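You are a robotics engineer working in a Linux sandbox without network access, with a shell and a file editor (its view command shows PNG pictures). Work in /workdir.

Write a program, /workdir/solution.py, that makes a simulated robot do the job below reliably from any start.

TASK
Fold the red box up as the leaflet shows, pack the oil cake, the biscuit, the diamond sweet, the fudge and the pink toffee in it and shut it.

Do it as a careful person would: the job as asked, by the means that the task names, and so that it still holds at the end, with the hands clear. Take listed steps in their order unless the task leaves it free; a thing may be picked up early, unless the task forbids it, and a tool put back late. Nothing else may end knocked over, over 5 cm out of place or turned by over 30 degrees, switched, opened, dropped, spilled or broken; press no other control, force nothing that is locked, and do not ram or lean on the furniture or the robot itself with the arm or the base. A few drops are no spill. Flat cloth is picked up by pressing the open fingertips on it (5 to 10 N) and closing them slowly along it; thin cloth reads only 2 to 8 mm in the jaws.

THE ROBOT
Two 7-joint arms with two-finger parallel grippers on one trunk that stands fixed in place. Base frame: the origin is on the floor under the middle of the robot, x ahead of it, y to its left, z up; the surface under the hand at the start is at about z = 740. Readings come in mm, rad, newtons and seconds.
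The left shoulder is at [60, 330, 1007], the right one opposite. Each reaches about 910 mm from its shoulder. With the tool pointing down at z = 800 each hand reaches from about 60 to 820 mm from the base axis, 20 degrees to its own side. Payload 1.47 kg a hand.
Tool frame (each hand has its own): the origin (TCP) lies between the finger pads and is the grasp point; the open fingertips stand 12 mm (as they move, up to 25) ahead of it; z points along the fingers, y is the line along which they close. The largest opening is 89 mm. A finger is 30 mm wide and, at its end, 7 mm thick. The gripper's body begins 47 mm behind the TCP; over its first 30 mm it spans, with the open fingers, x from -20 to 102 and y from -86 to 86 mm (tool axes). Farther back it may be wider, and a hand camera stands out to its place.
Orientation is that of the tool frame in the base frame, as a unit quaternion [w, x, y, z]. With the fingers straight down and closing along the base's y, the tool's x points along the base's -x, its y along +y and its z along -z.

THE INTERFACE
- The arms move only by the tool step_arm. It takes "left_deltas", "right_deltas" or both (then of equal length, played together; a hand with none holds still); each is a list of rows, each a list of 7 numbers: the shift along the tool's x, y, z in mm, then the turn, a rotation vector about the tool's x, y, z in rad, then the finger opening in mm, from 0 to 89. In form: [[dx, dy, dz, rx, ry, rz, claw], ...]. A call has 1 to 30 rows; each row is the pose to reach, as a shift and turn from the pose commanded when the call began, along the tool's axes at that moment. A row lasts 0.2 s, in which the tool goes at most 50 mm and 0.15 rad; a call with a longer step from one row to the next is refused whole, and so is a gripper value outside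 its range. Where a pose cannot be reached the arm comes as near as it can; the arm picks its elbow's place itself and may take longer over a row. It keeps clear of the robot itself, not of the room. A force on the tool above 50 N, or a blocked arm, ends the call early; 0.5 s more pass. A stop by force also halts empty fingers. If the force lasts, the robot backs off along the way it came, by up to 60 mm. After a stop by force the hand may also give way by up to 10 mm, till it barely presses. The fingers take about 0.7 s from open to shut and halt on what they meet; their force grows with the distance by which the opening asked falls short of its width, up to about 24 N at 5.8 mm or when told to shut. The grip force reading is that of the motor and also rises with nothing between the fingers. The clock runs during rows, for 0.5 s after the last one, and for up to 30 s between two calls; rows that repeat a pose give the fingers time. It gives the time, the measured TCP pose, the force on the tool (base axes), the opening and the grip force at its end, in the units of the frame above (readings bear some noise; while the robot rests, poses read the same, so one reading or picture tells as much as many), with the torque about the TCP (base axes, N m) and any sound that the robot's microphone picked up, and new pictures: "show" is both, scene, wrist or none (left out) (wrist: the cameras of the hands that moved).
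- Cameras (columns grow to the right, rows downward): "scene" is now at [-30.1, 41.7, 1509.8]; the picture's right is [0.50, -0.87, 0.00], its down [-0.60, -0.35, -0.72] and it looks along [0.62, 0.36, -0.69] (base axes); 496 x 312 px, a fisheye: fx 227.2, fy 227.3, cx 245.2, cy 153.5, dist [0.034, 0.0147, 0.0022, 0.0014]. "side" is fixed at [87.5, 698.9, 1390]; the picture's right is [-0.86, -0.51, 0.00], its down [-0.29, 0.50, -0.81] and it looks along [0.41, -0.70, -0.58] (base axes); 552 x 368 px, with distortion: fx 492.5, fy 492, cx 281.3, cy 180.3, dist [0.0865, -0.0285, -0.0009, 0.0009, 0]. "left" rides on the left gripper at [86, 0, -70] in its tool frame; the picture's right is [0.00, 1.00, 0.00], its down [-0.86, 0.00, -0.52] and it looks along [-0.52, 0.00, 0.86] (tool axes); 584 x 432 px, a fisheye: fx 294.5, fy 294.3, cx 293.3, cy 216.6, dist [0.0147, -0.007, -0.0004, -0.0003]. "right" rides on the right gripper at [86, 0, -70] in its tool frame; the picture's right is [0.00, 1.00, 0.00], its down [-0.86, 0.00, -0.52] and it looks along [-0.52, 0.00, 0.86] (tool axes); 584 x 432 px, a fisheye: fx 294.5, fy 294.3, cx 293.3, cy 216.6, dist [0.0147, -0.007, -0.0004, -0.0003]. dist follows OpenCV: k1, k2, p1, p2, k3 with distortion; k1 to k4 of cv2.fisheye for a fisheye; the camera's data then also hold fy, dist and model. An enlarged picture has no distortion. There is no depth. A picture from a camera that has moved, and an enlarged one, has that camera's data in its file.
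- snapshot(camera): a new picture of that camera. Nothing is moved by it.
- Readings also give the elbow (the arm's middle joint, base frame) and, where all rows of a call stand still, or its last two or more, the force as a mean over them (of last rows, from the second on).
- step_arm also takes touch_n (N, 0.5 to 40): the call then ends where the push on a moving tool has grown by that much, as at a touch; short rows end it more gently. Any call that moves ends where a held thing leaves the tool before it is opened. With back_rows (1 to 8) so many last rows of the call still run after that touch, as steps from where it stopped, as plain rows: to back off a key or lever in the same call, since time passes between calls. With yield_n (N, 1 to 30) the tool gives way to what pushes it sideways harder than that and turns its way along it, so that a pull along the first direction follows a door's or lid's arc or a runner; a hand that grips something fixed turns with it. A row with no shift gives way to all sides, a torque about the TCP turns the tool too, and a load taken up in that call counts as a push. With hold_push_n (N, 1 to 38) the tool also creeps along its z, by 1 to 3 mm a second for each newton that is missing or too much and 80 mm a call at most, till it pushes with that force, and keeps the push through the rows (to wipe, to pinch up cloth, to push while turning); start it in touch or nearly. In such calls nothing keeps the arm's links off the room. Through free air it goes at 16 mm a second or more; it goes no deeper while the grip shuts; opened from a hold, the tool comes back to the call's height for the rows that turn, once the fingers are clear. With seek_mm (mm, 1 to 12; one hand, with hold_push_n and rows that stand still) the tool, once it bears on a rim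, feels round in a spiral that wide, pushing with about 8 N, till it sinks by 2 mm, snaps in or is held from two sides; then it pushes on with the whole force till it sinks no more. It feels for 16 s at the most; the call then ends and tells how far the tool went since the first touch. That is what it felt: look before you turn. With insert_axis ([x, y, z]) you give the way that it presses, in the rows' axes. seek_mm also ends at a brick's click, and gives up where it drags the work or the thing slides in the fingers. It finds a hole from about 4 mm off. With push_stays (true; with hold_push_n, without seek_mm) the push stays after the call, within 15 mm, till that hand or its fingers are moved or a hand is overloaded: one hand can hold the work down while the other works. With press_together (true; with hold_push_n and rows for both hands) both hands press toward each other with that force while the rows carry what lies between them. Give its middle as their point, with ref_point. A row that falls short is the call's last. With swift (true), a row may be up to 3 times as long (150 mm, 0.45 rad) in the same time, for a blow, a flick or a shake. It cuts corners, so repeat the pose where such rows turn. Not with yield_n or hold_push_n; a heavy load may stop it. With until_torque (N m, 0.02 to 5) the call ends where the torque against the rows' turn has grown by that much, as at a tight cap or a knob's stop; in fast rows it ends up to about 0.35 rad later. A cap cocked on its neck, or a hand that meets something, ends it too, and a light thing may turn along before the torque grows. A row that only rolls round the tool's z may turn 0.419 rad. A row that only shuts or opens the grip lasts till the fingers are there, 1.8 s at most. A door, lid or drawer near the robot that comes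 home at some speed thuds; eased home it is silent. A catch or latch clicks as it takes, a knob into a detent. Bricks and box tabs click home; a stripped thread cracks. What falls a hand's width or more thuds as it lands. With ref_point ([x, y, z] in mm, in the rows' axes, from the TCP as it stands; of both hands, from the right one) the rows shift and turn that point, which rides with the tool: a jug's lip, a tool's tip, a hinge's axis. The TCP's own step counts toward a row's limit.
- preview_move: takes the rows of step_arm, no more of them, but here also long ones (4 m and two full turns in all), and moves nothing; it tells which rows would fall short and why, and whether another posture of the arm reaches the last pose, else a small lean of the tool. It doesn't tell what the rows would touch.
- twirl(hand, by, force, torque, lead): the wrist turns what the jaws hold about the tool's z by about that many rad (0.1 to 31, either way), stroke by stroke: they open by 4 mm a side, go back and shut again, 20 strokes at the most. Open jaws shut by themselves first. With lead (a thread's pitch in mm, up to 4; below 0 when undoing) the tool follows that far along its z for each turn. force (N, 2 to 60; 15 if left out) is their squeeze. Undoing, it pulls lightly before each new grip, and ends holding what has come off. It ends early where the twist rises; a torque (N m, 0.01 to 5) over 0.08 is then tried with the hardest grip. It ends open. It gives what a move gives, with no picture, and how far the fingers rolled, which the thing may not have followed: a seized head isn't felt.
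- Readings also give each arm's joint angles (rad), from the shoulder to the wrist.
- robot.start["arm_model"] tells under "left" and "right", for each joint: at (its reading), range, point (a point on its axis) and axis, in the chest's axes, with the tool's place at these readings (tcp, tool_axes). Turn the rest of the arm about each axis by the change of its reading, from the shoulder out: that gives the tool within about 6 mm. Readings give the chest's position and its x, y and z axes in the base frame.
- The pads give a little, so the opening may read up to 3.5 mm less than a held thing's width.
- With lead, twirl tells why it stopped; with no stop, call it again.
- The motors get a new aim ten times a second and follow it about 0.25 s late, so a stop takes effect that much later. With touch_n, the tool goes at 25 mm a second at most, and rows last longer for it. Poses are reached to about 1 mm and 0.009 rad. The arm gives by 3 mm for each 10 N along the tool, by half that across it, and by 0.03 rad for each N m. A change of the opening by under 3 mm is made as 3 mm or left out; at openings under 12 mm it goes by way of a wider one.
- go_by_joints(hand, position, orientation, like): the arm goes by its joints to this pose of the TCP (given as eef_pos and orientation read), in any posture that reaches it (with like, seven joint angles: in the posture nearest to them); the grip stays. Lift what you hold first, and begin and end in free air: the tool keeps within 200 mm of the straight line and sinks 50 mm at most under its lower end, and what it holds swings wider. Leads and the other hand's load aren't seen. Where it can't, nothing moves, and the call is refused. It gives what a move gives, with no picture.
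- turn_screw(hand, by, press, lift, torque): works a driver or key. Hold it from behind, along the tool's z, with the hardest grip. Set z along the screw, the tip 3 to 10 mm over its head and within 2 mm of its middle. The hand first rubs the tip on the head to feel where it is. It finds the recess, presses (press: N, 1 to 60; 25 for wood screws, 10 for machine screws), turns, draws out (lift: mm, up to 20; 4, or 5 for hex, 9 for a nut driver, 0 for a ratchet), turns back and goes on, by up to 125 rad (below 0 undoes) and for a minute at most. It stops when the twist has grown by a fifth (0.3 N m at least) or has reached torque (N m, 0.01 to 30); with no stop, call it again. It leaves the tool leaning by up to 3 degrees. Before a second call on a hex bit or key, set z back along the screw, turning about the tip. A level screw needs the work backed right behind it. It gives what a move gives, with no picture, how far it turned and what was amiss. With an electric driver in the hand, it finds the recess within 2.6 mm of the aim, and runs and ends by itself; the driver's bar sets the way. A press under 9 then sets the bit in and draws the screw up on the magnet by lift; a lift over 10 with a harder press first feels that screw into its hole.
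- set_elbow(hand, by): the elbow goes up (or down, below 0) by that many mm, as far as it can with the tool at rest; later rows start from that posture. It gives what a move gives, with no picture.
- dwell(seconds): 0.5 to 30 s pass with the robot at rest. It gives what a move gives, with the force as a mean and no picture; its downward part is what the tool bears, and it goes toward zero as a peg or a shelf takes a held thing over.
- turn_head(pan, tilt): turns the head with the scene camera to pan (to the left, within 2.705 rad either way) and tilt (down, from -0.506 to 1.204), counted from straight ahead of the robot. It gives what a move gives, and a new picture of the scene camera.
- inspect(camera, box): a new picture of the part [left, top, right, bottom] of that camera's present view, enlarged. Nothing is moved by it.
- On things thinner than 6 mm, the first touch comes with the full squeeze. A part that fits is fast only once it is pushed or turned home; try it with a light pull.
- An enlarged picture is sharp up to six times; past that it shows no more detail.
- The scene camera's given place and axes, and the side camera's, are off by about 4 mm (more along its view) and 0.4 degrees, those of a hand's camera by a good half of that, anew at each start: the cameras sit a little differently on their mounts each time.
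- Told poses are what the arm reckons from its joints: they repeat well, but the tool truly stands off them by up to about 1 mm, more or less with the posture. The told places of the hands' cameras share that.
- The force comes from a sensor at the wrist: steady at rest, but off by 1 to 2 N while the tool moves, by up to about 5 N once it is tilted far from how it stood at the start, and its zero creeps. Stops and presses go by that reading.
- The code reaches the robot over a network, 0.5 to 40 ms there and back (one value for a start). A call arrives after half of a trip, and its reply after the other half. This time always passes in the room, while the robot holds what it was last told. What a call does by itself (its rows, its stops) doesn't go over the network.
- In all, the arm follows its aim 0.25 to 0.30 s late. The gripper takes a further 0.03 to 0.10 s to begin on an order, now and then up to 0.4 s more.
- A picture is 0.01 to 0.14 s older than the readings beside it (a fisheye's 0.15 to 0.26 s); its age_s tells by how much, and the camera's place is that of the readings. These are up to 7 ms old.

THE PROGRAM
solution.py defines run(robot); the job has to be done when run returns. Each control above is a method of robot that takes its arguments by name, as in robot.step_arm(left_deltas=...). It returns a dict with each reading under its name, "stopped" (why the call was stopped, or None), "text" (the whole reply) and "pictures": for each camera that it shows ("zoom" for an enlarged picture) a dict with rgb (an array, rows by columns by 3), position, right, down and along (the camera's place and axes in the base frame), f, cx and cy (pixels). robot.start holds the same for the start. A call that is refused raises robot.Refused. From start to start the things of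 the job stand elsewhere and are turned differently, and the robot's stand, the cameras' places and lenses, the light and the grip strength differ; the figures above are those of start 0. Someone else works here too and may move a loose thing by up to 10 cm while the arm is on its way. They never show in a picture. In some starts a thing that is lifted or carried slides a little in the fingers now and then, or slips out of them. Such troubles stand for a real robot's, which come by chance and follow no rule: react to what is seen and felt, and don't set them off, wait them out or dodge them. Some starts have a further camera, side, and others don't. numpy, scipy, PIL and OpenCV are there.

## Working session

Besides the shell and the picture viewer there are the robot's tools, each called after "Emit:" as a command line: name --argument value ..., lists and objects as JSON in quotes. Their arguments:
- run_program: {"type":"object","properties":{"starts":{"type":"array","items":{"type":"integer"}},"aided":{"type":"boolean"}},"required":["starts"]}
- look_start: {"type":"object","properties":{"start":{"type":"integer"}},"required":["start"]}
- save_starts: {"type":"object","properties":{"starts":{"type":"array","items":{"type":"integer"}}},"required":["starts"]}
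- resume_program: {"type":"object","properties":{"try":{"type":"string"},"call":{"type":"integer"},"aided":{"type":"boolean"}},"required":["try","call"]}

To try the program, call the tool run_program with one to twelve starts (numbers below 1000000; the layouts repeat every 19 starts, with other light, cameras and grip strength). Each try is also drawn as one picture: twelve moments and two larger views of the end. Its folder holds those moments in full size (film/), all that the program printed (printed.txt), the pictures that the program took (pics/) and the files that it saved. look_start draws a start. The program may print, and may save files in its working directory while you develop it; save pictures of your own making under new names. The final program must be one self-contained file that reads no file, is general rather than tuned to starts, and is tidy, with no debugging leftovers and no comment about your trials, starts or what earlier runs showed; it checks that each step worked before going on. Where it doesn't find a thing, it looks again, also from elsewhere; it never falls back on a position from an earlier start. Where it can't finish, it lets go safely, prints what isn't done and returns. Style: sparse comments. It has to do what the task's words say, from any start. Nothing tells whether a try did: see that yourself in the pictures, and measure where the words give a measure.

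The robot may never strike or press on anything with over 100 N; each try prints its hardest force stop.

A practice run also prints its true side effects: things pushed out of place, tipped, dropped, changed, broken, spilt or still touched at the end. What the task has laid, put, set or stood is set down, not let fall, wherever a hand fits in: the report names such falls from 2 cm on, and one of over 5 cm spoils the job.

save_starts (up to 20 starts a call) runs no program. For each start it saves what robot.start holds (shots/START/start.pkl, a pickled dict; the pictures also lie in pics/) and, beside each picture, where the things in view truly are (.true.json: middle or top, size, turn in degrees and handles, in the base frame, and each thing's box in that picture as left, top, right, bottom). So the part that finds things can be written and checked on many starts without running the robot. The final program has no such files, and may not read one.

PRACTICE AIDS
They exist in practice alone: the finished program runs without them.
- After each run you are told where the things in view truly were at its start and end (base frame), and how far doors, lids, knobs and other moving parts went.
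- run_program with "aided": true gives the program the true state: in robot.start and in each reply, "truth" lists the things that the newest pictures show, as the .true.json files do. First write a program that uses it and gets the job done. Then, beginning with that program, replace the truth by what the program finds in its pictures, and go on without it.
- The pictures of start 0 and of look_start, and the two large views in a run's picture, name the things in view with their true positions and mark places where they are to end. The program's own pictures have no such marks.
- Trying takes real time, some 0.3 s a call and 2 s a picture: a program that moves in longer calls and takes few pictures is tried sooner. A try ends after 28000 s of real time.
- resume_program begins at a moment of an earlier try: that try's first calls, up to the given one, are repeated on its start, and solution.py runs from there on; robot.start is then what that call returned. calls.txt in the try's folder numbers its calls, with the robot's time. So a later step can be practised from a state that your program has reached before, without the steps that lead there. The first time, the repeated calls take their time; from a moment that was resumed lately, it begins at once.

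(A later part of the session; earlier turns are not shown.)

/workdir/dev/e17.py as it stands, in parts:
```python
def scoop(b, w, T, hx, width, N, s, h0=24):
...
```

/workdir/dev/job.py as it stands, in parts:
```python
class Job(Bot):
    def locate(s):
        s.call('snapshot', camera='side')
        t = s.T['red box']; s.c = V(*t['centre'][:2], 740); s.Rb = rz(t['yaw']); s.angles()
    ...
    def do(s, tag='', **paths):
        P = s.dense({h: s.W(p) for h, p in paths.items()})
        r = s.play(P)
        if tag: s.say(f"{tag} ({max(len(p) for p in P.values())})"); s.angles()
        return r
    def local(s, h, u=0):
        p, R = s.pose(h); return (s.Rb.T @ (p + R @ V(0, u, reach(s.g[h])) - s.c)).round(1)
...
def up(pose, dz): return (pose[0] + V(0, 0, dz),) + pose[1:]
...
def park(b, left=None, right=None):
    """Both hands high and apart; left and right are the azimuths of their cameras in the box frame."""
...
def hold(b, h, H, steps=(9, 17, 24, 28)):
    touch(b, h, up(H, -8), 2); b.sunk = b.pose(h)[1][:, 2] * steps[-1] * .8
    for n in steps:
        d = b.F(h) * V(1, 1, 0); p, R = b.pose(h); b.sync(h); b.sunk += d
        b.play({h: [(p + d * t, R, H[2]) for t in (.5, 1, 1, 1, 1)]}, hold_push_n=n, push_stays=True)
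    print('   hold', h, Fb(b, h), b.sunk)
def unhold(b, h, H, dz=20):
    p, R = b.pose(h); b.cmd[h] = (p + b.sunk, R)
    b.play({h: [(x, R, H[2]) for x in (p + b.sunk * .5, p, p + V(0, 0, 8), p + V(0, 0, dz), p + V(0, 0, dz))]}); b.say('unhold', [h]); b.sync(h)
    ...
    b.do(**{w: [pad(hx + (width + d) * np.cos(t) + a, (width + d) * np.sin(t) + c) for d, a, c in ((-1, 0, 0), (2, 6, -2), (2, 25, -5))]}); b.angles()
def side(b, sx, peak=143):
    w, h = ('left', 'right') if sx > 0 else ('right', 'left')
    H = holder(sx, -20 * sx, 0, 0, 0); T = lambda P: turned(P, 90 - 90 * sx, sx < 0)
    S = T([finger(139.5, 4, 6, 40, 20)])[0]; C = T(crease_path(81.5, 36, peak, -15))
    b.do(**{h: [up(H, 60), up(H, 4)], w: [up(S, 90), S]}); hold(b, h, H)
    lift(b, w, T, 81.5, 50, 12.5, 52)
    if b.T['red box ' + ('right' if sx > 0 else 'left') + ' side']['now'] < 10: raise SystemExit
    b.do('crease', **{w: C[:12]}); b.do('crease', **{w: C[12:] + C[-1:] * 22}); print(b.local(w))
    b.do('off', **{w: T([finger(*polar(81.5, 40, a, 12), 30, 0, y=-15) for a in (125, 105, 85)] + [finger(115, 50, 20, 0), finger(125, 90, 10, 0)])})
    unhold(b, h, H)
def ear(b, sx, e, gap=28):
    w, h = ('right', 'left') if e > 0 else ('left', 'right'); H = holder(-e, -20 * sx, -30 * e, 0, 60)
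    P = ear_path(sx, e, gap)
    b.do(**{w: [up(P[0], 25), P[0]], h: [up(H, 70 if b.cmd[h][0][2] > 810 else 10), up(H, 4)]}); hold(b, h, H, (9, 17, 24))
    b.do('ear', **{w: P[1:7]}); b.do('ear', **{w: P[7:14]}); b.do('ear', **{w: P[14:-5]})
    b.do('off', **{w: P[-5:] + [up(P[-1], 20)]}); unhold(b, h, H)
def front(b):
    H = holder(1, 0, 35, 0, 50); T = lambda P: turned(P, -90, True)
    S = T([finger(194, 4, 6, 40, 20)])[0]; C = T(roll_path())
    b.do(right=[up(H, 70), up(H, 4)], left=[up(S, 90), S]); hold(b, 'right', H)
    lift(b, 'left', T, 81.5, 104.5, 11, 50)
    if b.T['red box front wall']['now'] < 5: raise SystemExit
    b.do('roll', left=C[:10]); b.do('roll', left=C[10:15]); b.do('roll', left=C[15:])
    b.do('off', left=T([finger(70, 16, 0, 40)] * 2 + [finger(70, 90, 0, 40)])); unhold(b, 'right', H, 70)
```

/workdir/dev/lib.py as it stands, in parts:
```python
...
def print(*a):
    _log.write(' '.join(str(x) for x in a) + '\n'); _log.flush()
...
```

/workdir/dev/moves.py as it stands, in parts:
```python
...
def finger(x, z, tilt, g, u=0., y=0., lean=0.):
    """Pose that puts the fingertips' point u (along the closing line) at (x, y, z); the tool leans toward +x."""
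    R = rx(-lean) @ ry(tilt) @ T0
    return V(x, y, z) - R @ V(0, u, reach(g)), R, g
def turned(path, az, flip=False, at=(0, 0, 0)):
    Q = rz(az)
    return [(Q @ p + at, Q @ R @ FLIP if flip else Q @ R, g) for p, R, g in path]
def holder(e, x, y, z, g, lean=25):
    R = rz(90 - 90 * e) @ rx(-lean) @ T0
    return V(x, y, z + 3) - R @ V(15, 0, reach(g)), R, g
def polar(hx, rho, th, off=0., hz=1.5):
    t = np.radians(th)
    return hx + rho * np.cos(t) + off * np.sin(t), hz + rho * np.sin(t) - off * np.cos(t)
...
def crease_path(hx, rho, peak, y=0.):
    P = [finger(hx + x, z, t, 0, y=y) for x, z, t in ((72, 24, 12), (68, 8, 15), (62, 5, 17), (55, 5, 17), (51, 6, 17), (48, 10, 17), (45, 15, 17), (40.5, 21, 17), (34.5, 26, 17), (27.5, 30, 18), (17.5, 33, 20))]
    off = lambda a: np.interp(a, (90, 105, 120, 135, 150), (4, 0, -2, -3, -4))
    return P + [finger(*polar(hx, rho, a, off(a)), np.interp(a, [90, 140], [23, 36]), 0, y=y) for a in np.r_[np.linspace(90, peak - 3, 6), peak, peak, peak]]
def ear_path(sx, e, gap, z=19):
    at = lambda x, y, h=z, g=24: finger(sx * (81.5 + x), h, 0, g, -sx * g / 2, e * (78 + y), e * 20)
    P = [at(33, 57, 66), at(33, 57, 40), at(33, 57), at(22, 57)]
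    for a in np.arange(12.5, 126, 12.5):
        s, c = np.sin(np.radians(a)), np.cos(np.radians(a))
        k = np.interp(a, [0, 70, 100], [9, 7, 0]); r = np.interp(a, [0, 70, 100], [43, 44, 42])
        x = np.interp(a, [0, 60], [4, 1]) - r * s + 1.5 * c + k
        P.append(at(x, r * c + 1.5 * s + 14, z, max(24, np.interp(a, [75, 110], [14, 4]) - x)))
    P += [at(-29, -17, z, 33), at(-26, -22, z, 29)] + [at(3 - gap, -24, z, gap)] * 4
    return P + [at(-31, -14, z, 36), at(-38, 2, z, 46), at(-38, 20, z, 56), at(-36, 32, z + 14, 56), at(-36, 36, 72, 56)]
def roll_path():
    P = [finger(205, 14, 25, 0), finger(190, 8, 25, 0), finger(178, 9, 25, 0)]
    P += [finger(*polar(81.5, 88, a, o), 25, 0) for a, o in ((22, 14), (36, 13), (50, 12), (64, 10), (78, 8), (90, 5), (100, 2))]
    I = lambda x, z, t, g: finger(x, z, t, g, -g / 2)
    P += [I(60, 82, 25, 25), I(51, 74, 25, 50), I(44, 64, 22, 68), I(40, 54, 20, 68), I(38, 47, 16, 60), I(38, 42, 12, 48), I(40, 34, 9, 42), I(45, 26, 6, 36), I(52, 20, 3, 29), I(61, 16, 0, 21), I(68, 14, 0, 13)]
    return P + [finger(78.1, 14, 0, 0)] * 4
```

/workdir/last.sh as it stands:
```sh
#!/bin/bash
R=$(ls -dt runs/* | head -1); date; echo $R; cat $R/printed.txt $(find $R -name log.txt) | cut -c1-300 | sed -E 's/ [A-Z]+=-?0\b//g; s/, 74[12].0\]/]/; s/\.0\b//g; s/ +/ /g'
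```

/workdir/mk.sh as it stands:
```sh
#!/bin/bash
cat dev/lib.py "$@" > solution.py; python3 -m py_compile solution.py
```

Emit:
resume_program --try "032_start14" --call 102 --aided true

```text
start 14: the program ran to its end; ended at 217 s after 20 calls; force stops 0; side effects: sweet box is still touched; picture: runs/033_start14/film.png
truly, at the start (base frame, mm): red box middle [522.0, -128.0, 741.0], turned 170.0 degrees; oil cake middle [601.0, 210.0, 762.0], turned 91.0 degrees; red box inside top [522.0, -130.0, 743.0], turned 170.0 degrees; biscuit middle [562.0, 137.0, 756.0], turned 91.0 degrees; diamond sweet middle [519.0, 208.0, 756.0], turned 99.0 degrees; fudge middle [480.0, 135.0, 758.0], turned 175.0 degrees; pink toffee middle [437.0, 206.0, 757.0], turned 84.0 degrees; red box right side middle [417.0, -110.0, 741.0], turned to -0.0 degrees (shut 90.0, open 0.0); red box front wall middle [541.0, -23.0, 741.0], turned to -0.0 degrees (shut 90.0, open 0.0); red box right front ear middle [436.0, -4.0, 741.0], turned to -0.0 degrees (shut 90.0, open 0.0); red box wall top middle [546.0, 5.0, 741.0], turned to -0.0 degrees (shut 90.0, open 0.0); red box back wall middle [503.0, -233.0, 741.0], turned to -0.0 degrees (shut 90.0, open 0.0); red box left side middle [627.0, -147.0, 741.0], turned to -0.0 degrees (shut 90.0, open 0.0); red box inner wall middle [550.0, 33.0, 741.0], turned to 0.0 degrees (shut 90.0, open 0.0); red box right back ear middle [399.0, -214.0, 741.0], turned to 0.0 degrees (shut 90.0, open 0.0); red box left front ear middle [646.0, -41.0, 741.0], turned to -0.0 degrees (shut 90.0, open 0.0)
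truly, at the end (base frame, mm): red box middle [525.0, -132.0, 741.0], turned 169.0 degrees; oil cake middle [601.0, 210.0, 762.0], turned 91.0 degrees; red box inside top [525.0, -134.0, 743.0], turned 169.0 degrees; biscuit middle [562.0, 137.0, 756.0], turned 91.0 degrees; diamond sweet middle [519.0, 208.0, 756.0], turned 99.0 degrees; fudge middle [480.0, 135.0, 758.0], turned 175.0 degrees; pink toffee middle [437.0, 206.0, 757.0], turned 84.0 degrees; red box inner wall middle [543.0, -38.0, 802.0], turned to 65.3 degrees (shut 90.0, open 0.0); red box right back ear middle [453.0, -205.0, 770.0], turned to 77.3 degrees (shut 90.0, open 0.0); red box left back ear middle [566.0, -225.0, 769.0], turned to 78.6 degrees (shut 90.0, open 0.0); red box back wall middle [505.0, -237.0, 742.0], turned to 0.3 degrees (shut 90.0, open 0.0); red box wall top middle [546.0, -20.0, 783.0], turned to 26.6 degrees (shut 90.0, open 0.0); red box right side middle [442.0, -117.0, 766.0], turned to 82.3 degrees (shut 90.0, open 0.0); red box left side middle [608.0, -148.0, 766.0], turned to 84.0 degrees (shut 90.0, open 0.0); red box front wall middle [543.0, -36.0, 761.0], turned to 50.2 degrees (shut 90.0, open 0.0); red box right front ear middle [485.0, -41.0, 770.0], turned to 80.9 degrees (shut 90.0, open 0.0)
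truly, parts that move: red box right side turns from 90 (shut) to 0 (open) degrees: -0 at the start, -0 to 87.6 on the way, 82.3 at the end; red box front wall turns from 90 (shut) to 0 (open) degrees: -0 at the start, -0 to 93 on the way, 50.2 at the end; red box right front ear turns from 90 (shut) to 0 (open) degrees: -0 at the start, -4.1 to 150.8 on the way, 80.9 at the end; red box wall top turns from 90 (shut) to 0 (open) degrees: -0 at the start, -0 to 57.7 on the way, 26.6 at the end; red box back wall turns from 90 (shut) to 0 (open) degrees: -0 at the start, -0 to 0.3 on the way, 0.3 at the end; red box left side turns from 90 (shut) to 0 (open) degrees: -0 at the start, -0 to 89 on the way, 84 at the end; red box inner wall turns from 90 (shut) to 0 (open) degrees: 0 at the start, 0 to 124.9 on the way, 65.3 at the end; red box right back ear turns from 90 (shut) to 0 (open) degrees: 0 at the start, -4.1 to 149.1 on the way, 77.3 at the end
```

```bash
cd /workdir && ./last.sh | sed -E 's/ (LBE|RBE)=[0-9]+//g; s/\| r e.*//' | cut -c1-150
```

```text
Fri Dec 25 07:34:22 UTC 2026
runs/033_start14
 box [524, -131] 170 0 LS=83 RFE=79 RS=81
 z0 0.6000000000000001
 bite 7.7 [ 2.5 -9. 4.9]
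[5] t=196.9 up (4) | l e=[ 2.2 5.4 -0.3] F=[1.1 7. 0.7] w=41.1 
 box [524, -131] 170 0 FW=7 IW=7 LFE=76 LS=83 RS=81 WT=7
[6] t=198.5 roll (4) | l e=[ 3. 5.2 -0.7] F=[2. 7.5 0.2] w=41.1 
 box [525, -132] 169 0 FW=4 IW=6 LS=83 RFE=79 RS=81 WT=6
[7] t=199.8 yaw (4) | l e=[ 2.8 8.7 -0.9] F=[ 2.1 11. 1. ] w=41.5 
 box [525, -132] 169 0 FW=4 IW=6 LS=83 RFE=79 RS=81 WT=6
[8] t=201.6 arc (6) | l e=[ 0.8 2.7 -0.4] F=[1.5 5.1 0.6] w=40.5 
 box [525, -132] 169 0 FW=17 IW=16 LS=83 RFE=79 RS=81 WT=20
[9] t=203.6 arc (7) | l e=[ 0.2 0.7 -0.1] F=[0.5 3.5 0.5] w=40.5 
 box [525, -132] 169 0 FW=52 IW=11 LS=80 RFE=80 RS=80 WT=16
[10] t=205.4 off (6) | l e=[-0.1 -0.8 0.8] F=[-0.1 0.5 -0.5] w=40.1 
 box [525, -132] 169 0 FW=22 IW=4 LS=80 RFE=79 RS=80 WT=7
[11] t=207.4 roll 6 (7) | l e=[ 0.4 0.2 -0.1] F=[ 0.5 1.3 -1.1] w=0 
 box [525, -132] 169 0 FW=45 IW=7 LS=80 RFE=79 RS=80 WT=11
[ -0.5 -147.5 61.1]
[12] t=208.8 roll 10 (4) | l e=[-0.2 0.2 0. ] F=[-0.1 2.8 -0.4] w=0 
 box [525, -132] 169 0 FW=91 IW=9 LS=77 RFE=93 RS=78 WT=14
[ 0.1 -68.3 88.5]
[13] t=209.9 roll 13 (3) | l e=[ 0.5 -2.7 4.2] F=[ 0. -0.2 5.3] w=68.3 
 box [525, -132] 169 0 FW=93 IW=18 LFE=106 RFE=106 RS=79 WT=48
[ -1. -72.8 55.6]
[14] t=211.1 roll 16 (3) | l e=[ 0.4 -5.2 10.4] F=[-3.3 0.9 13.8] w=50.7 
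 box [525, -132] 169 0 FW=92 IW=60 LFE=104 RFE=104 RS=80 WT=31
[ -1.5 -56. 47.5]
[15] t=213.2 roll 19 (3) | l e=[ 0.1 -8.5 22.5] F=[-12.3 3.8 32.1] w=48.3 
 box [525, -132] 169 0 FW=92 IW=90 LFE=99 RFE=99 RS=82 WT=12
[ -1.8 -57.6 41.8]
 (left the tool)
[17] t=215.5 roll 25 (6) | l e=[-0.1 -0.9 -0.1] F=[-1.3 -0.8 1.1] w=9.2 
 box [525, -132] 169 0 FW=91 IW=122 LFE=90 RFE=90 RS=88 WT=58
[ 0.1 -77.3 13.9]
[18] t=217 off (4) | l e=[ 0.5 -0. 0.2] F=[ 0.2 0.6 -0.3] w=40.1 
 box [525, -132] 169 0 FW=50 IW=65 LS=84 RFE=81 RS=82 WT=27
 box [525, -132] 169 0 FW=50 IW=65 LS=84 RFE=81 RS=82 WT=27
```

```bash
cd /workdir && python3 - <<'EOF'
s=open('dev/moves.py').read()
s=s.replace("P = [at(33, 57, 66), at(33, 57, 40), at(33, 57), at(22, 57)]","P = [at(41, 52, 66), at(41, 52, 40), at(41, 52), at(22, 57)]")
i=s.index('def roll_path')
s=s[:i]+'''def roll_path():
    P = [finger(205, 30, 25, 0), finger(190, 16, 25, 0), finger(178, 16, 25, 0)]
    P += [finger(*polar(81.5, 88, a, o), 25, 0) for a, o in ((26, 14), (38, 13), (50, 12), (64, 10), (78, 8), (90, 5), (100, 2))]
    I = lambda x, z, t, g: finger(x, z, t, g, -g / 2)
    P += [I(60, 82, 25, 25), I(51, 74, 25, 50), I(44, 64, 22, 62), I(40, 54, 20, 58), I(39, 47, 16, 50), I(39, 41, 12, 47), I(42, 33, 9, 42), I(47, 26, 6, 37), I(54, 20, 3, 30), I(62, 17, 0, 22), I(69, 16, 0, 15)]
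    return P + [finger(78.1, 16, 0, 11)] * 2 + [finger(78.1, z, 0, 9) for z in (16, 16, 12, 8, 6, 6)]
'''
open('dev/moves.py','w').write(s)
s=open('dev/job.py').read()
s=s.replace("def side(b, sx, peak=143)","def side(b, sx, peak=152)").replace("crease_path(81.5, 36, peak","crease_path(81.5, 38, peak").replace("C[12:] + C[-1:] * 22","C[12:] + C[-1:] * 52").replace("hold(b, h, H, (9, 17, 24))","hold(b, h, H, (10,))").replace("gap=28","gap=26")
s=s.replace("b.do('ear', **{w: P[1:7]}); b.do('ear', **{w: P[7:14]}); b.do('ear', **{w: P[14:-5]})","b.do('ear', **{w: P[1:-5] + P[-6:-5] * 6})")
i=s.index('def front(')
e=open('dev/e17.py').read()
s=s[:i]+e[:e.index('def run')]+'''def front(b):
    H = holder(1, 0, 35, 0, 50); T = lambda P: turned(P, -90, True)
    S = T([finger(194, 4, 6, 40, 20)])[0]
    b.do(right=[up(H, 70), up(H, 4)], left=[up(S, 90), S]); hold(b, 'right', H)
    scoop(b, 'left', T, 81.5, 104.5, 10, -1); print('calls', b.n)
    roll(b); unhold(b, 'right', H, 70)
def roll(b):
    T = lambda P: turned(P, -90, True); C = T(roll_path())
    for a, c in ((0, 10), (10, 13), (13, 15), (15, 17), (17, 19), (19, 23), (23, 29)): b.do(f'roll {c}', left=C[a:c]); print(b.local('left'))
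    b.do('off', left=T([finger(70, 16, 0, 40)] * 2 + [finger(70, 90, 0, 40)]))
'''
open('dev/job.py','w').write(s)
EOF
cat > dev/e10.py <<'EOF'
def run(robot):
    b = Job(robot); b.locate()
    side(b, 1); park(b, left=270); b.locate()
    side(b, -1); park(b); b.locate(); print('calls', b.n)
    for sx in (-1, 1): ear(b, sx, 1)
    park(b, left=90); b.locate()
    for sx in (-1, 1): ear(b, sx, -1)
    park(b, left=180); b.locate(); print('calls', b.n)
    front(b); park(b); b.locate()
EOF
./mk.sh dev/moves.py dev/job.py dev/e10.py
```

```text
(no output)
```

Emit:
resume_program --try "021_start14" --call 3 --aided true

```text
start 14: the program crashed; ended at 206 s after 99 calls; force stops 0; side effects: sweet box is still touched; picture: runs/034_start14/film.png
truly, at the start (base frame, mm): red box middle [522.0, -128.0, 741.0], turned 170.0 degrees; oil cake middle [601.0, 210.0, 762.0], turned 91.0 degrees; red box inside top [522.0, -130.0, 743.0], turned 170.0 degrees; biscuit middle [562.0, 137.0, 756.0], turned 91.0 degrees; diamond sweet middle [519.0, 208.0, 756.0], turned 99.0 degrees; fudge middle [480.0, 135.0, 758.0], turned 175.0 degrees; pink toffee middle [437.0, 206.0, 757.0], turned 84.0 degrees; red box right side middle [417.0, -110.0, 741.0], turned to -0.0 degrees (shut 90.0, open 0.0); red box front wall middle [541.0, -23.0, 741.0], turned to -0.0 degrees (shut 90.0, open 0.0); red box right front ear middle [436.0, -4.0, 741.0], turned to -0.0 degrees (shut 90.0, open 0.0); red box wall top middle [546.0, 5.0, 741.0], turned to -0.0 degrees (shut 90.0, open 0.0); red box back wall middle [503.0, -233.0, 741.0], turned to -0.0 degrees (shut 90.0, open 0.0); red box left side middle [627.0, -147.0, 741.0], turned to -0.0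 degrees (shut 90.0, open 0.0); red box inner wall middle [550.0, 33.0, 741.0], turned to 0.0 degrees (shut 90.0, open 0.0); red box right back ear middle [399.0, -214.0, 741.0], turned to 0.0 degrees (shut 90.0, open 0.0); red box left front ear middle [646.0, -41.0, 741.0], turned to -0.0 degrees (shut 90.0, open 0.0)
truly, at the end (base frame, mm): red box middle [528.0, -131.0, 741.0], turned 169.0 degrees; oil cake middle [601.0, 210.0, 762.0], turned 91.0 degrees; red box inside top [528.0, -133.0, 743.0], turned 169.0 degrees; biscuit middle [562.0, 137.0, 756.0], turned 91.0 degrees; diamond sweet middle [519.0, 208.0, 756.0], turned 99.0 degrees; fudge middle [480.0, 135.0, 758.0], turned 175.0 degrees; pink toffee middle [437.0, 206.0, 757.0], turned 84.0 degrees; red box inner wall middle [545.0, -40.0, 803.0], turned to 33.0 degrees (shut 90.0, open 0.0); red box right back ear middle [460.0, -201.0, 767.0], turned to 83.3 degrees (shut 90.0, open 0.0); red box left back ear middle [567.0, -222.0, 768.0], turned to 82.2 degrees (shut 90.0, open 0.0); red box wall top middle [549.0, -21.0, 784.0], turned to 54.9 degrees (shut 90.0, open 0.0); red box back wall middle [509.0, -236.0, 742.0], turned to 0.3 degrees (shut 90.0, open 0.0); red box right side middle [448.0, -116.0, 767.0], turned to 89.3 degrees (shut 90.0, open 0.0); red box left side middle [609.0, -146.0, 767.0], turned to 87.4 degrees (shut 90.0, open 0.0); red box front wall middle [546.0, -35.0, 761.0], turned to 50.5 degrees (shut 90.0, open 0.0); red box right front ear middle [491.0, -43.0, 767.0], turned to 86.7 degrees (shut 90.0, open 0.0)
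truly, parts that move: red box right side turns from 90 (shut) to 0 (open) degrees: -0 at the start, -0 to 150 on the way, 89.3 at the end; red box front wall turns from 90 (shut) to 0 (open) degrees: -0 at the start, -0 to 91.1 on the way, 50.5 at the end; red box right front ear turns from 90 (shut) to 0 (open) degrees: -0 at the start, -41.7 to 150.9 on the way, 86.7 at the end; red box wall top turns from 90 (shut) to 0 (open) degrees: -0 at the start, -0 to 98.1 on the way, 54.9 at the end; red box back wall turns from 90 (shut) to 0 (open) degrees: -0 at the start, -0 to 0.3 on the way, 0.3 at the end; red box left side turns from 90 (shut) to 0 (open) degrees: -0 at the start, -0 to 146.5 on the way, 87.4 at the end; red box inner wall turns from 90 (shut) to 0 (open) degrees: 0 at the start, 0 to 64.2 on the way, 33 at the end; red box right back ear turns from 90 (shut) to 0 (open) degrees: 0 at the start, -41.6 to 152.6 on the way, 83.3 at the end
Traceback (most recent call last):
  File "solution.py", line 304, in run
    front(b); park(b); b.locate()
    ~~~~~^^^
  File "solution.py", line 291, in front
    roll(b); unhold(b, 'right', H, 70)
             ~~~~~~^^^^^^^^^^^^^^^^^^^
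  File "solution.py", line 224, in unhold
    b.play({h: [(x, R, H[2]) for x in (p + b.sunk * .5, p, p + V(0, 0, 8), p + V(0, 0, dz), p + V(0, 0, dz))]}); b.say('unhold', [h]); b.sync(h)
    ~~~~~~^^^^^^^^^^^^^^^^^^^^^^^^^^^^^^^^^^^^^^^^^^^^^^^^^^^^^^^^^^^^^^^^^^^^^^^^^^^^^^^^^^^^^^^^^^^^^^^^^^^^^
  File "solution.py", line 47, in play
    r = s.call('step_arm', **kw, **k)
  File "solution.py", line 26, in call
    return s.note(getattr(s.rb, name)(**k))
                  ~~~~~~~~~~~~~~~~~~~^^^^^
Refused: row 4 steps farther than a row can; nothing moved
```

```bash
cd /workdir && ./last.sh | grep -v 'hold\|z0\|left the\|bite\|shift\|now' | awk '/ (lift|off|up|yaw|arc) \(/{skip=($0 !~ / off /); next} {if(skip&&/box/){skip=0;next}; print}' | sed -E 's/\| [lr] e=[^|]*F=\[[^]]* (2[7-9]|3[01])\.?[0-9]* ?\] w=(0|5[0-9.]*) ?//' | cut -c1-150
```

```text
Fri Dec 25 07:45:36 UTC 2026
runs/034_start14
Traceback (most recent call last):
 File "solution.py", line 304, in run
 front(b); park(b); b.locate()
 ~~~~~^^^
 File "solution.py", line 291, in front
 File "solution.py", line 47, in play
 r = s.call('step_arm', **kw, **k)
 File "solution.py", line 26, in call
 return s.note(getattr(s.rb, name)(**k))
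 ~~~~~~~~~~~~~~~~~~~^^^^^
Refused: row 4 steps farther than a row can; nothing moved
 box [522, -128] 170 0
 box [526, -127] 170 0 RS=24
[16] t=33.3 crease (12) | l e=[-3.2 0. -1.9] F=[-3. 1.1 -1.9] w=0 
 box [526, -127] 170 0 RS=92
[18] t=46.4 crease (60) | l e=[-1.3 -0.9 5. ] F=[-6.3 4.6 8.8] w=0 
 box [526, -127] 170 0 RBE=-42 RFE=-42 RS=150
[ 47.2 -13.9 20.8]
 box [526, -127] 170 0 RBE=-20 RFE=-20 RS=89
 box [524, -128] 170 0 RBE=-20 RFE=-20
 box [525, -130] 170 0 LS=17 RBE=-20 RFE=-20 RS=89
[36] t=80.2 crease (12) | r e=[ 1.9 -1.5 1.2] F=[ 3.4 -1.7 1.1] w=0
 box [525, -130] 170 0 LS=89 RBE=-20 RFE=-20 RS=89
[38] t=93.4 crease (60) | r e=[ 4. -1.3 7.2] F=[ 2.6 -2.5 11.1] w=0
 box [525, -130] 170 0 LBE=-28 LFE=-28 LS=146 RBE=-20 RFE=-20 RS=89
[-50.3 15.4 23. ]
 box [525, -130] 170 0 LBE=-12 LFE=-12 LS=87 RBE=-20 RFE=-20 RS=89
 box [524, -130] 170 0 LBE=-12 LFE=-12 RBE=-20 RFE=-20
calls 42
[46] t=111.4 ear (25) | l e=[-0.1 0.1 0. ] F=[-1.4 3.8 9.1] w=61.2 | r e=[-0.5 0.4 0.3] F=[ 1. -1.6 0.2] w=25.8
 box [525, -131] 170 0 LBE=151 LFE=-12 LS=93 RFE=-20 RS=89
 box [525, -131] 170 0 LBE=82 LFE=-12 LS=86 RFE=-20 RS=89
[53] t=125.5 ear (25) | l e=[ 0. -0.2 0. ] F=[-1.4 2.6 9.5] w=60.5 | r e=[0.2 0.1 0.4] F=[ 0.4 -0.3 0.4] w=25.8
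 box [526, -132] 170 0 LBE=82 LFE=-12 LS=86 RBE=153 RFE=-20 RS=85
 box [526, -132] 170 0 LBE=82 LFE=-12 LS=86 RBE=83 RFE=-20 RS=85
 box [525, -132] 170 0 LBE=82 LFE=-12 RBE=83 RFE=-20
[61] t=145.9 ear (25) | l e=[ 0.6 0.1 -0.9] F=[-0.1 0.7 -0.7] w=25.8 | r e=[-0.1 0.2 0. ] F=[-1.3 -2.4 8.9] w=60.9
 box [526, -131] 170 0 LBE=82 LFE=150 LS=88 RBE=83 RS=85
 box [526, -131] 170 0 LBE=82 LFE=82 LS=86 RBE=83 RS=85
[68] t=160 ear (25) | l e=[ 0.3 -0.2 0.7] F=[ 0.4 0.7 -0.6] w=26.5 | r e=[0.5 0.3 0. ] F=[-1.8 -2. 9.5] w=60.9
 box [527, -130] 170 0 LBE=82 LFE=82 LS=86 RBE=83 RFE=151 RS=87
 box [527, -130] 170 0 LBE=82 LFE=82 LS=86 RBE=83 RFE=82 RS=86
 box [526, -130] 170 0 LBE=82 LFE=82 RBE=83 RFE=82
calls 73
[85] t=186.1 roll (4) | l e=[ 2.8 6.1 -0.4] F=[2.7 8.2 0.4] w=41.5 
 box [528, -131] 170 0 FW=3 IW=7 LBE=82 LS=86 RBE=83 RFE=82 RS=86 WT=7
 box [528, -131] 170 0 IW=4 LBE=82 LFE=82 LS=85 RBE=83 RFE=82 RS=85 WT=7
calls 89
[90] t=195.6 roll 10 (10) | l e=[-0.6 0.1 0.1] F=[0. 2.4 0.5] w=0 
 box [528, -132] 169 0 FW=91 IW=9 LBE=82 LS=83 RBE=83 RFE=91 RS=84 WT=15
[ 0.6 -68.3 88.6]
[91] t=196.8 roll 13 (3) | l e=[ 1. -1.1 2.5] F=[0.5 0.6 3.4] w=61.9 
 box [528, -131] 169 0 FW=91 IW=16 LBE=82 LFE=98 RBE=83 RFE=98 RS=84 WT=54
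[ -1.2 -71.8 54.9]
[92] t=197.8 roll 15 (2) | l e=[1.1 0.2 3.5] F=[0.8 1.3 4.7] w=50.7 
 box [528, -131] 169 0 FW=91 IW=18 LBE=82 LFE=97 RBE=83 RFE=97 RS=87 WT=75
[ -1. -63.3 43.6]
[93] t=198.7 roll 17 (2) | l e=[ 0.1 -1.2 2.4] F=[0.4 0.3 3.1] w=42.2 
 box [528, -131] 169 0 FW=91 IW=18 LBE=82 LFE=92 RBE=83 RFE=93 RS=90 WT=96
[ -0.3 -61.4 32.1]
[95] t=201.1 roll 19 (2) | l e=[ 0.3 -2.1 3.1] F=[ 0.9 -1.3 4.1] w=30.3 
 box [528, -131] 169 0 FW=90 IW=43 LBE=82 LFE=91 RBE=83 RFE=91 RS=90 WT=98
[ -0.7 -66.8 22.3]
[96] t=202.5 roll 23 (4) | l e=[-0.5 -5.3 4.5] F=[ 1.8 -5.7 3.6] w=20.4 
 box [528, -131] 169 0 FW=89 IW=64 LBE=82 LFE=90 RBE=83 RFE=90 RS=90 WT=96
[ -0.6 -72.4 20.5]
[97] t=204.2 roll 29 (6) | l e=[-0.5 -5.1 14.6] F=[-7.2 0.8 20.3] w=20.4 
 box [528, -131] 169 0 FW=89 IW=64 LBE=82 LFE=90 RBE=83 RFE=90 RS=90 WT=96
[ -0.6 -72.6 20.6]
 box [528, -131] 169 0 FW=50 IW=33 LBE=82 LS=87 RBE=83 RFE=87 RS=89 WT=55
```

```bash
cd /workdir && cat > dev/e17.py <<'EOF'
def run(robot):
    b = Job(robot); b.locate(); b.g['left'] = 0; T = lambda P: turned(P, -90, True); C = T(roll_path())
    I = lambda x, z, t, g: finger(x, z, t, g, -g / 2)
    b.do('roll', left=C[:17])
    b.do('low', left=T([I(46, 26, 6, 38), I(49, 15, 3, 35), I(53, 7, 0, 30), I(55, 5.5, 0, 28)]))
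    b.do('pinch', left=T([finger(73, 5.5, 0, 18), finger(78, 5.5, 0, 8), finger(78, 5.5, 0, 0), finger(78, 5.5, 0, 0)])); print(b.r['text'])
    b.do('pull', left=T([finger(x, 5.5, 0, 0) for x in (82, 86, 86, 86)]))
    b.do('back', left=T([finger(x, 5.5, 0, 0) for x in (82, 78, 78)]))
    b.do('ease', left=T([finger(78, 5.5, 0, 12)] * 3))
    b.do('off', left=T([finger(70, 8, 0, 40)] * 2 + [finger(70, 90, 0, 40)])); b.locate()
EOF
./mk.sh dev/moves.py dev/job.py dev/e17.py; sed -n 90,94p runs/034_start14/calls.txt | cut -c1-100
```

```text
90 189.2 s step_arm
91 191.2 s step_arm
92 193.0 s step_arm
93 195.6 s step_arm
94 196.8 s step_arm
```

Emit:
resume_program --try "034_start14" --call 92 --aided true

```text
start 14: the program ran to its end; ended at 208 s after 10 calls; force stops 0; side effects: sweet box is still touched; picture: runs/035_start14/film.png
truly, at the start (base frame, mm): red box middle [522.0, -128.0, 741.0], turned 170.0 degrees; oil cake middle [601.0, 210.0, 762.0], turned 91.0 degrees; red box inside top [522.0, -130.0, 743.0], turned 170.0 degrees; biscuit middle [562.0, 137.0, 756.0], turned 91.0 degrees; diamond sweet middle [519.0, 208.0, 756.0], turned 99.0 degrees; fudge middle [480.0, 135.0, 758.0], turned 175.0 degrees; pink toffee middle [437.0, 206.0, 757.0], turned 84.0 degrees; red box right side middle [417.0, -110.0, 741.0], turned to -0.0 degrees (shut 90.0, open 0.0); red box front wall middle [541.0, -23.0, 741.0], turned to -0.0 degrees (shut 90.0, open 0.0); red box right front ear middle [436.0, -4.0, 741.0], turned to -0.0 degrees (shut 90.0, open 0.0); red box wall top middle [546.0, 5.0, 741.0], turned to -0.0 degrees (shut 90.0, open 0.0); red box back wall middle [503.0, -233.0, 741.0], turned to -0.0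 degrees (shut 90.0, open 0.0); red box left side middle [627.0, -147.0, 741.0], turned to -0.0 degrees (shut 90.0, open 0.0); red box inner wall middle [550.0, 33.0, 741.0], turned to 0.0 degrees (shut 90.0, open 0.0); red box right back ear middle [399.0, -214.0, 741.0], turned to 0.0 degrees (shut 90.0, open 0.0); red box left front ear middle [646.0, -41.0, 741.0], turned to -0.0 degrees (shut 90.0, open 0.0)
truly, at the end (base frame, mm): red box middle [528.0, -130.0, 741.0], turned 170.0 degrees; oil cake middle [601.0, 210.0, 762.0], turned 91.0 degrees; red box inside top [528.0, -132.0, 743.0], turned 170.0 degrees; biscuit middle [562.0, 137.0, 756.0], turned 91.0 degrees; diamond sweet middle [519.0, 208.0, 756.0], turned 99.0 degrees; fudge middle [480.0, 135.0, 758.0], turned 175.0 degrees; pink toffee middle [437.0, 206.0, 757.0], turned 84.0 degrees; red box wall top middle [542.0, -53.0, 792.0], turned to 75.3 degrees (shut 90.0, open 0.0); red box right back ear middle [461.0, -201.0, 766.0], turned to 83.3 degrees (shut 90.0, open 0.0); red box left back ear middle [566.0, -221.0, 766.0], turned to 82.2 degrees (shut 90.0, open 0.0); red box back wall middle [509.0, -235.0, 742.0], turned to 0.2 degrees (shut 90.0, open 0.0); red box right side middle [448.0, -116.0, 767.0], turned to 90.2 degrees (shut 90.0, open 0.0); red box inner wall middle [541.0, -57.0, 769.0], turned to 103.6 degrees (shut 90.0, open 0.0); red box front wall middle [543.0, -50.0, 767.0], turned to 89.6 degrees (shut 90.0, open 0.0); red box left side middle [608.0, -145.0, 767.0], turned to 89.9 degrees (shut 90.0, open 0.0); red box left front ear middle [593.0, -62.0, 767.0], turned to 89.6 degrees (shut 90.0, open 0.0)
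truly, parts that move: red box right side turns from 90 (shut) to 0 (open) degrees: -0 at the start, -0 to 150 on the way, 90.2 at the end; red box front wall turns from 90 (shut) to 0 (open) degrees: -0 at the start, -0 to 90.6 on the way, 89.6 at the end; red box right front ear turns from 90 (shut) to 0 (open) degrees: -0 at the start, -41.7 to 150.9 on the way, 89.6 at the end; red box wall top turns from 90 (shut) to 0 (open) degrees: -0 at the start, -0 to 97.1 on the way, 75.3 at the end; red box back wall turns from 90 (shut) to 0 (open) degrees: -0 at the start, -0 to 0.2 on the way, 0.2 at the end; red box left side turns from 90 (shut) to 0 (open) degrees: -0 at the start, -0 to 146.5 on the way, 89.9 at the end; red box inner wall turns from 90 (shut) to 0 (open) degrees: 0 at the start, 0 to 109.2 on the way, 103.6 at the end; red box right back ear turns from 90 (shut) to 0 (open) degrees: 0 at the start, -41.6 to 152.6 on the way, 83.3 at the end
```

```bash
cd /workdir && ./last.sh | sed -E 's/ (LBE|RBE)=[0-9]+//g; s/\| r e[^|]*w=[0-9.]+//' | grep -v '^right\|^chest\|joint\|elbow' | cut -c1-190
```

```text
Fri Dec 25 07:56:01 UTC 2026
runs/035_start14
 box [528, -131] 170 0 IW=4 LFE=82 LS=85 RFE=82 RS=85 WT=7
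[2] t=197 roll (17) | l e=[-0.1 -1. 1.9] F=[0. 0.7 2.8] w=42.2 
 box [528, -131] 169 0 FW=91 IW=26 LFE=94 RFE=94 RS=89 WT=90
 (left the tool)
[4] t=199.8 low (4) | l e=[ 0.5 -0.6 1.9] F=[0.5 1.2 2.7] w=29.2 
 box [528, -131] 169 0 FW=89 IW=58 LFE=90 RFE=90 RS=90 WT=97
[5] t=201.5 pinch (4) | l e=[1. 0.3 2.8] F=[0.4 1.3 4.4] w=9.5 
 box [528, -131] 169 0 FW=90 IW=109 LFE=90 RFE=90 RS=90 WT=71
time: 201.5
left_eef_pos: [542.5, -53.9, 773]
left_orientation: [0.001, 0.996, -0.088, 0]
left_force: [0.4, 1.3, 4.4]
left_wrist_torque: [0.03, 0.11, -0.24]
left_gripper_width: 9.5
left_grasp_force: 17.7
head pan, tilt: [-0.218, 0.817]
[6] t=202.9 pull (4) | l e=[-1.2 -6.6 3. ] F=[ 2.2 -7.7 1.9] w=9.2 
 box [528, -130] 170 0 FW=90 IW=109 LFE=90 RFE=90 RS=90 WT=71
[7] t=204.1 back (3) | l e=[0.2 1.2 3. ] F=[-2.6 3.5 6.1] w=9.5 
 box [528, -130] 170 0 FW=90 IW=108 LFE=90 RFE=90 RS=90 WT=72
[8] t=206.1 ease (3) | l e=[0.4 0.1 0.3] F=[ 0.2 0.5 -0.2] w=12.2 
 box [528, -130] 170 0 FW=90 IW=104 LFE=90 RFE=90 RS=90 WT=74
[9] t=208.3 off (4) | l e=[ 0.9 -0. -0.8] F=[ 0.3 0.5 -0.3] w=39.4 
 box [528, -130] 170 0 FW=90 IW=104 LFE=90 LS=90 RS=90 WT=75
 box [528, -130] 170 0 FW=90 IW=104 LFE=90 LS=90 RS=90 WT=75
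```

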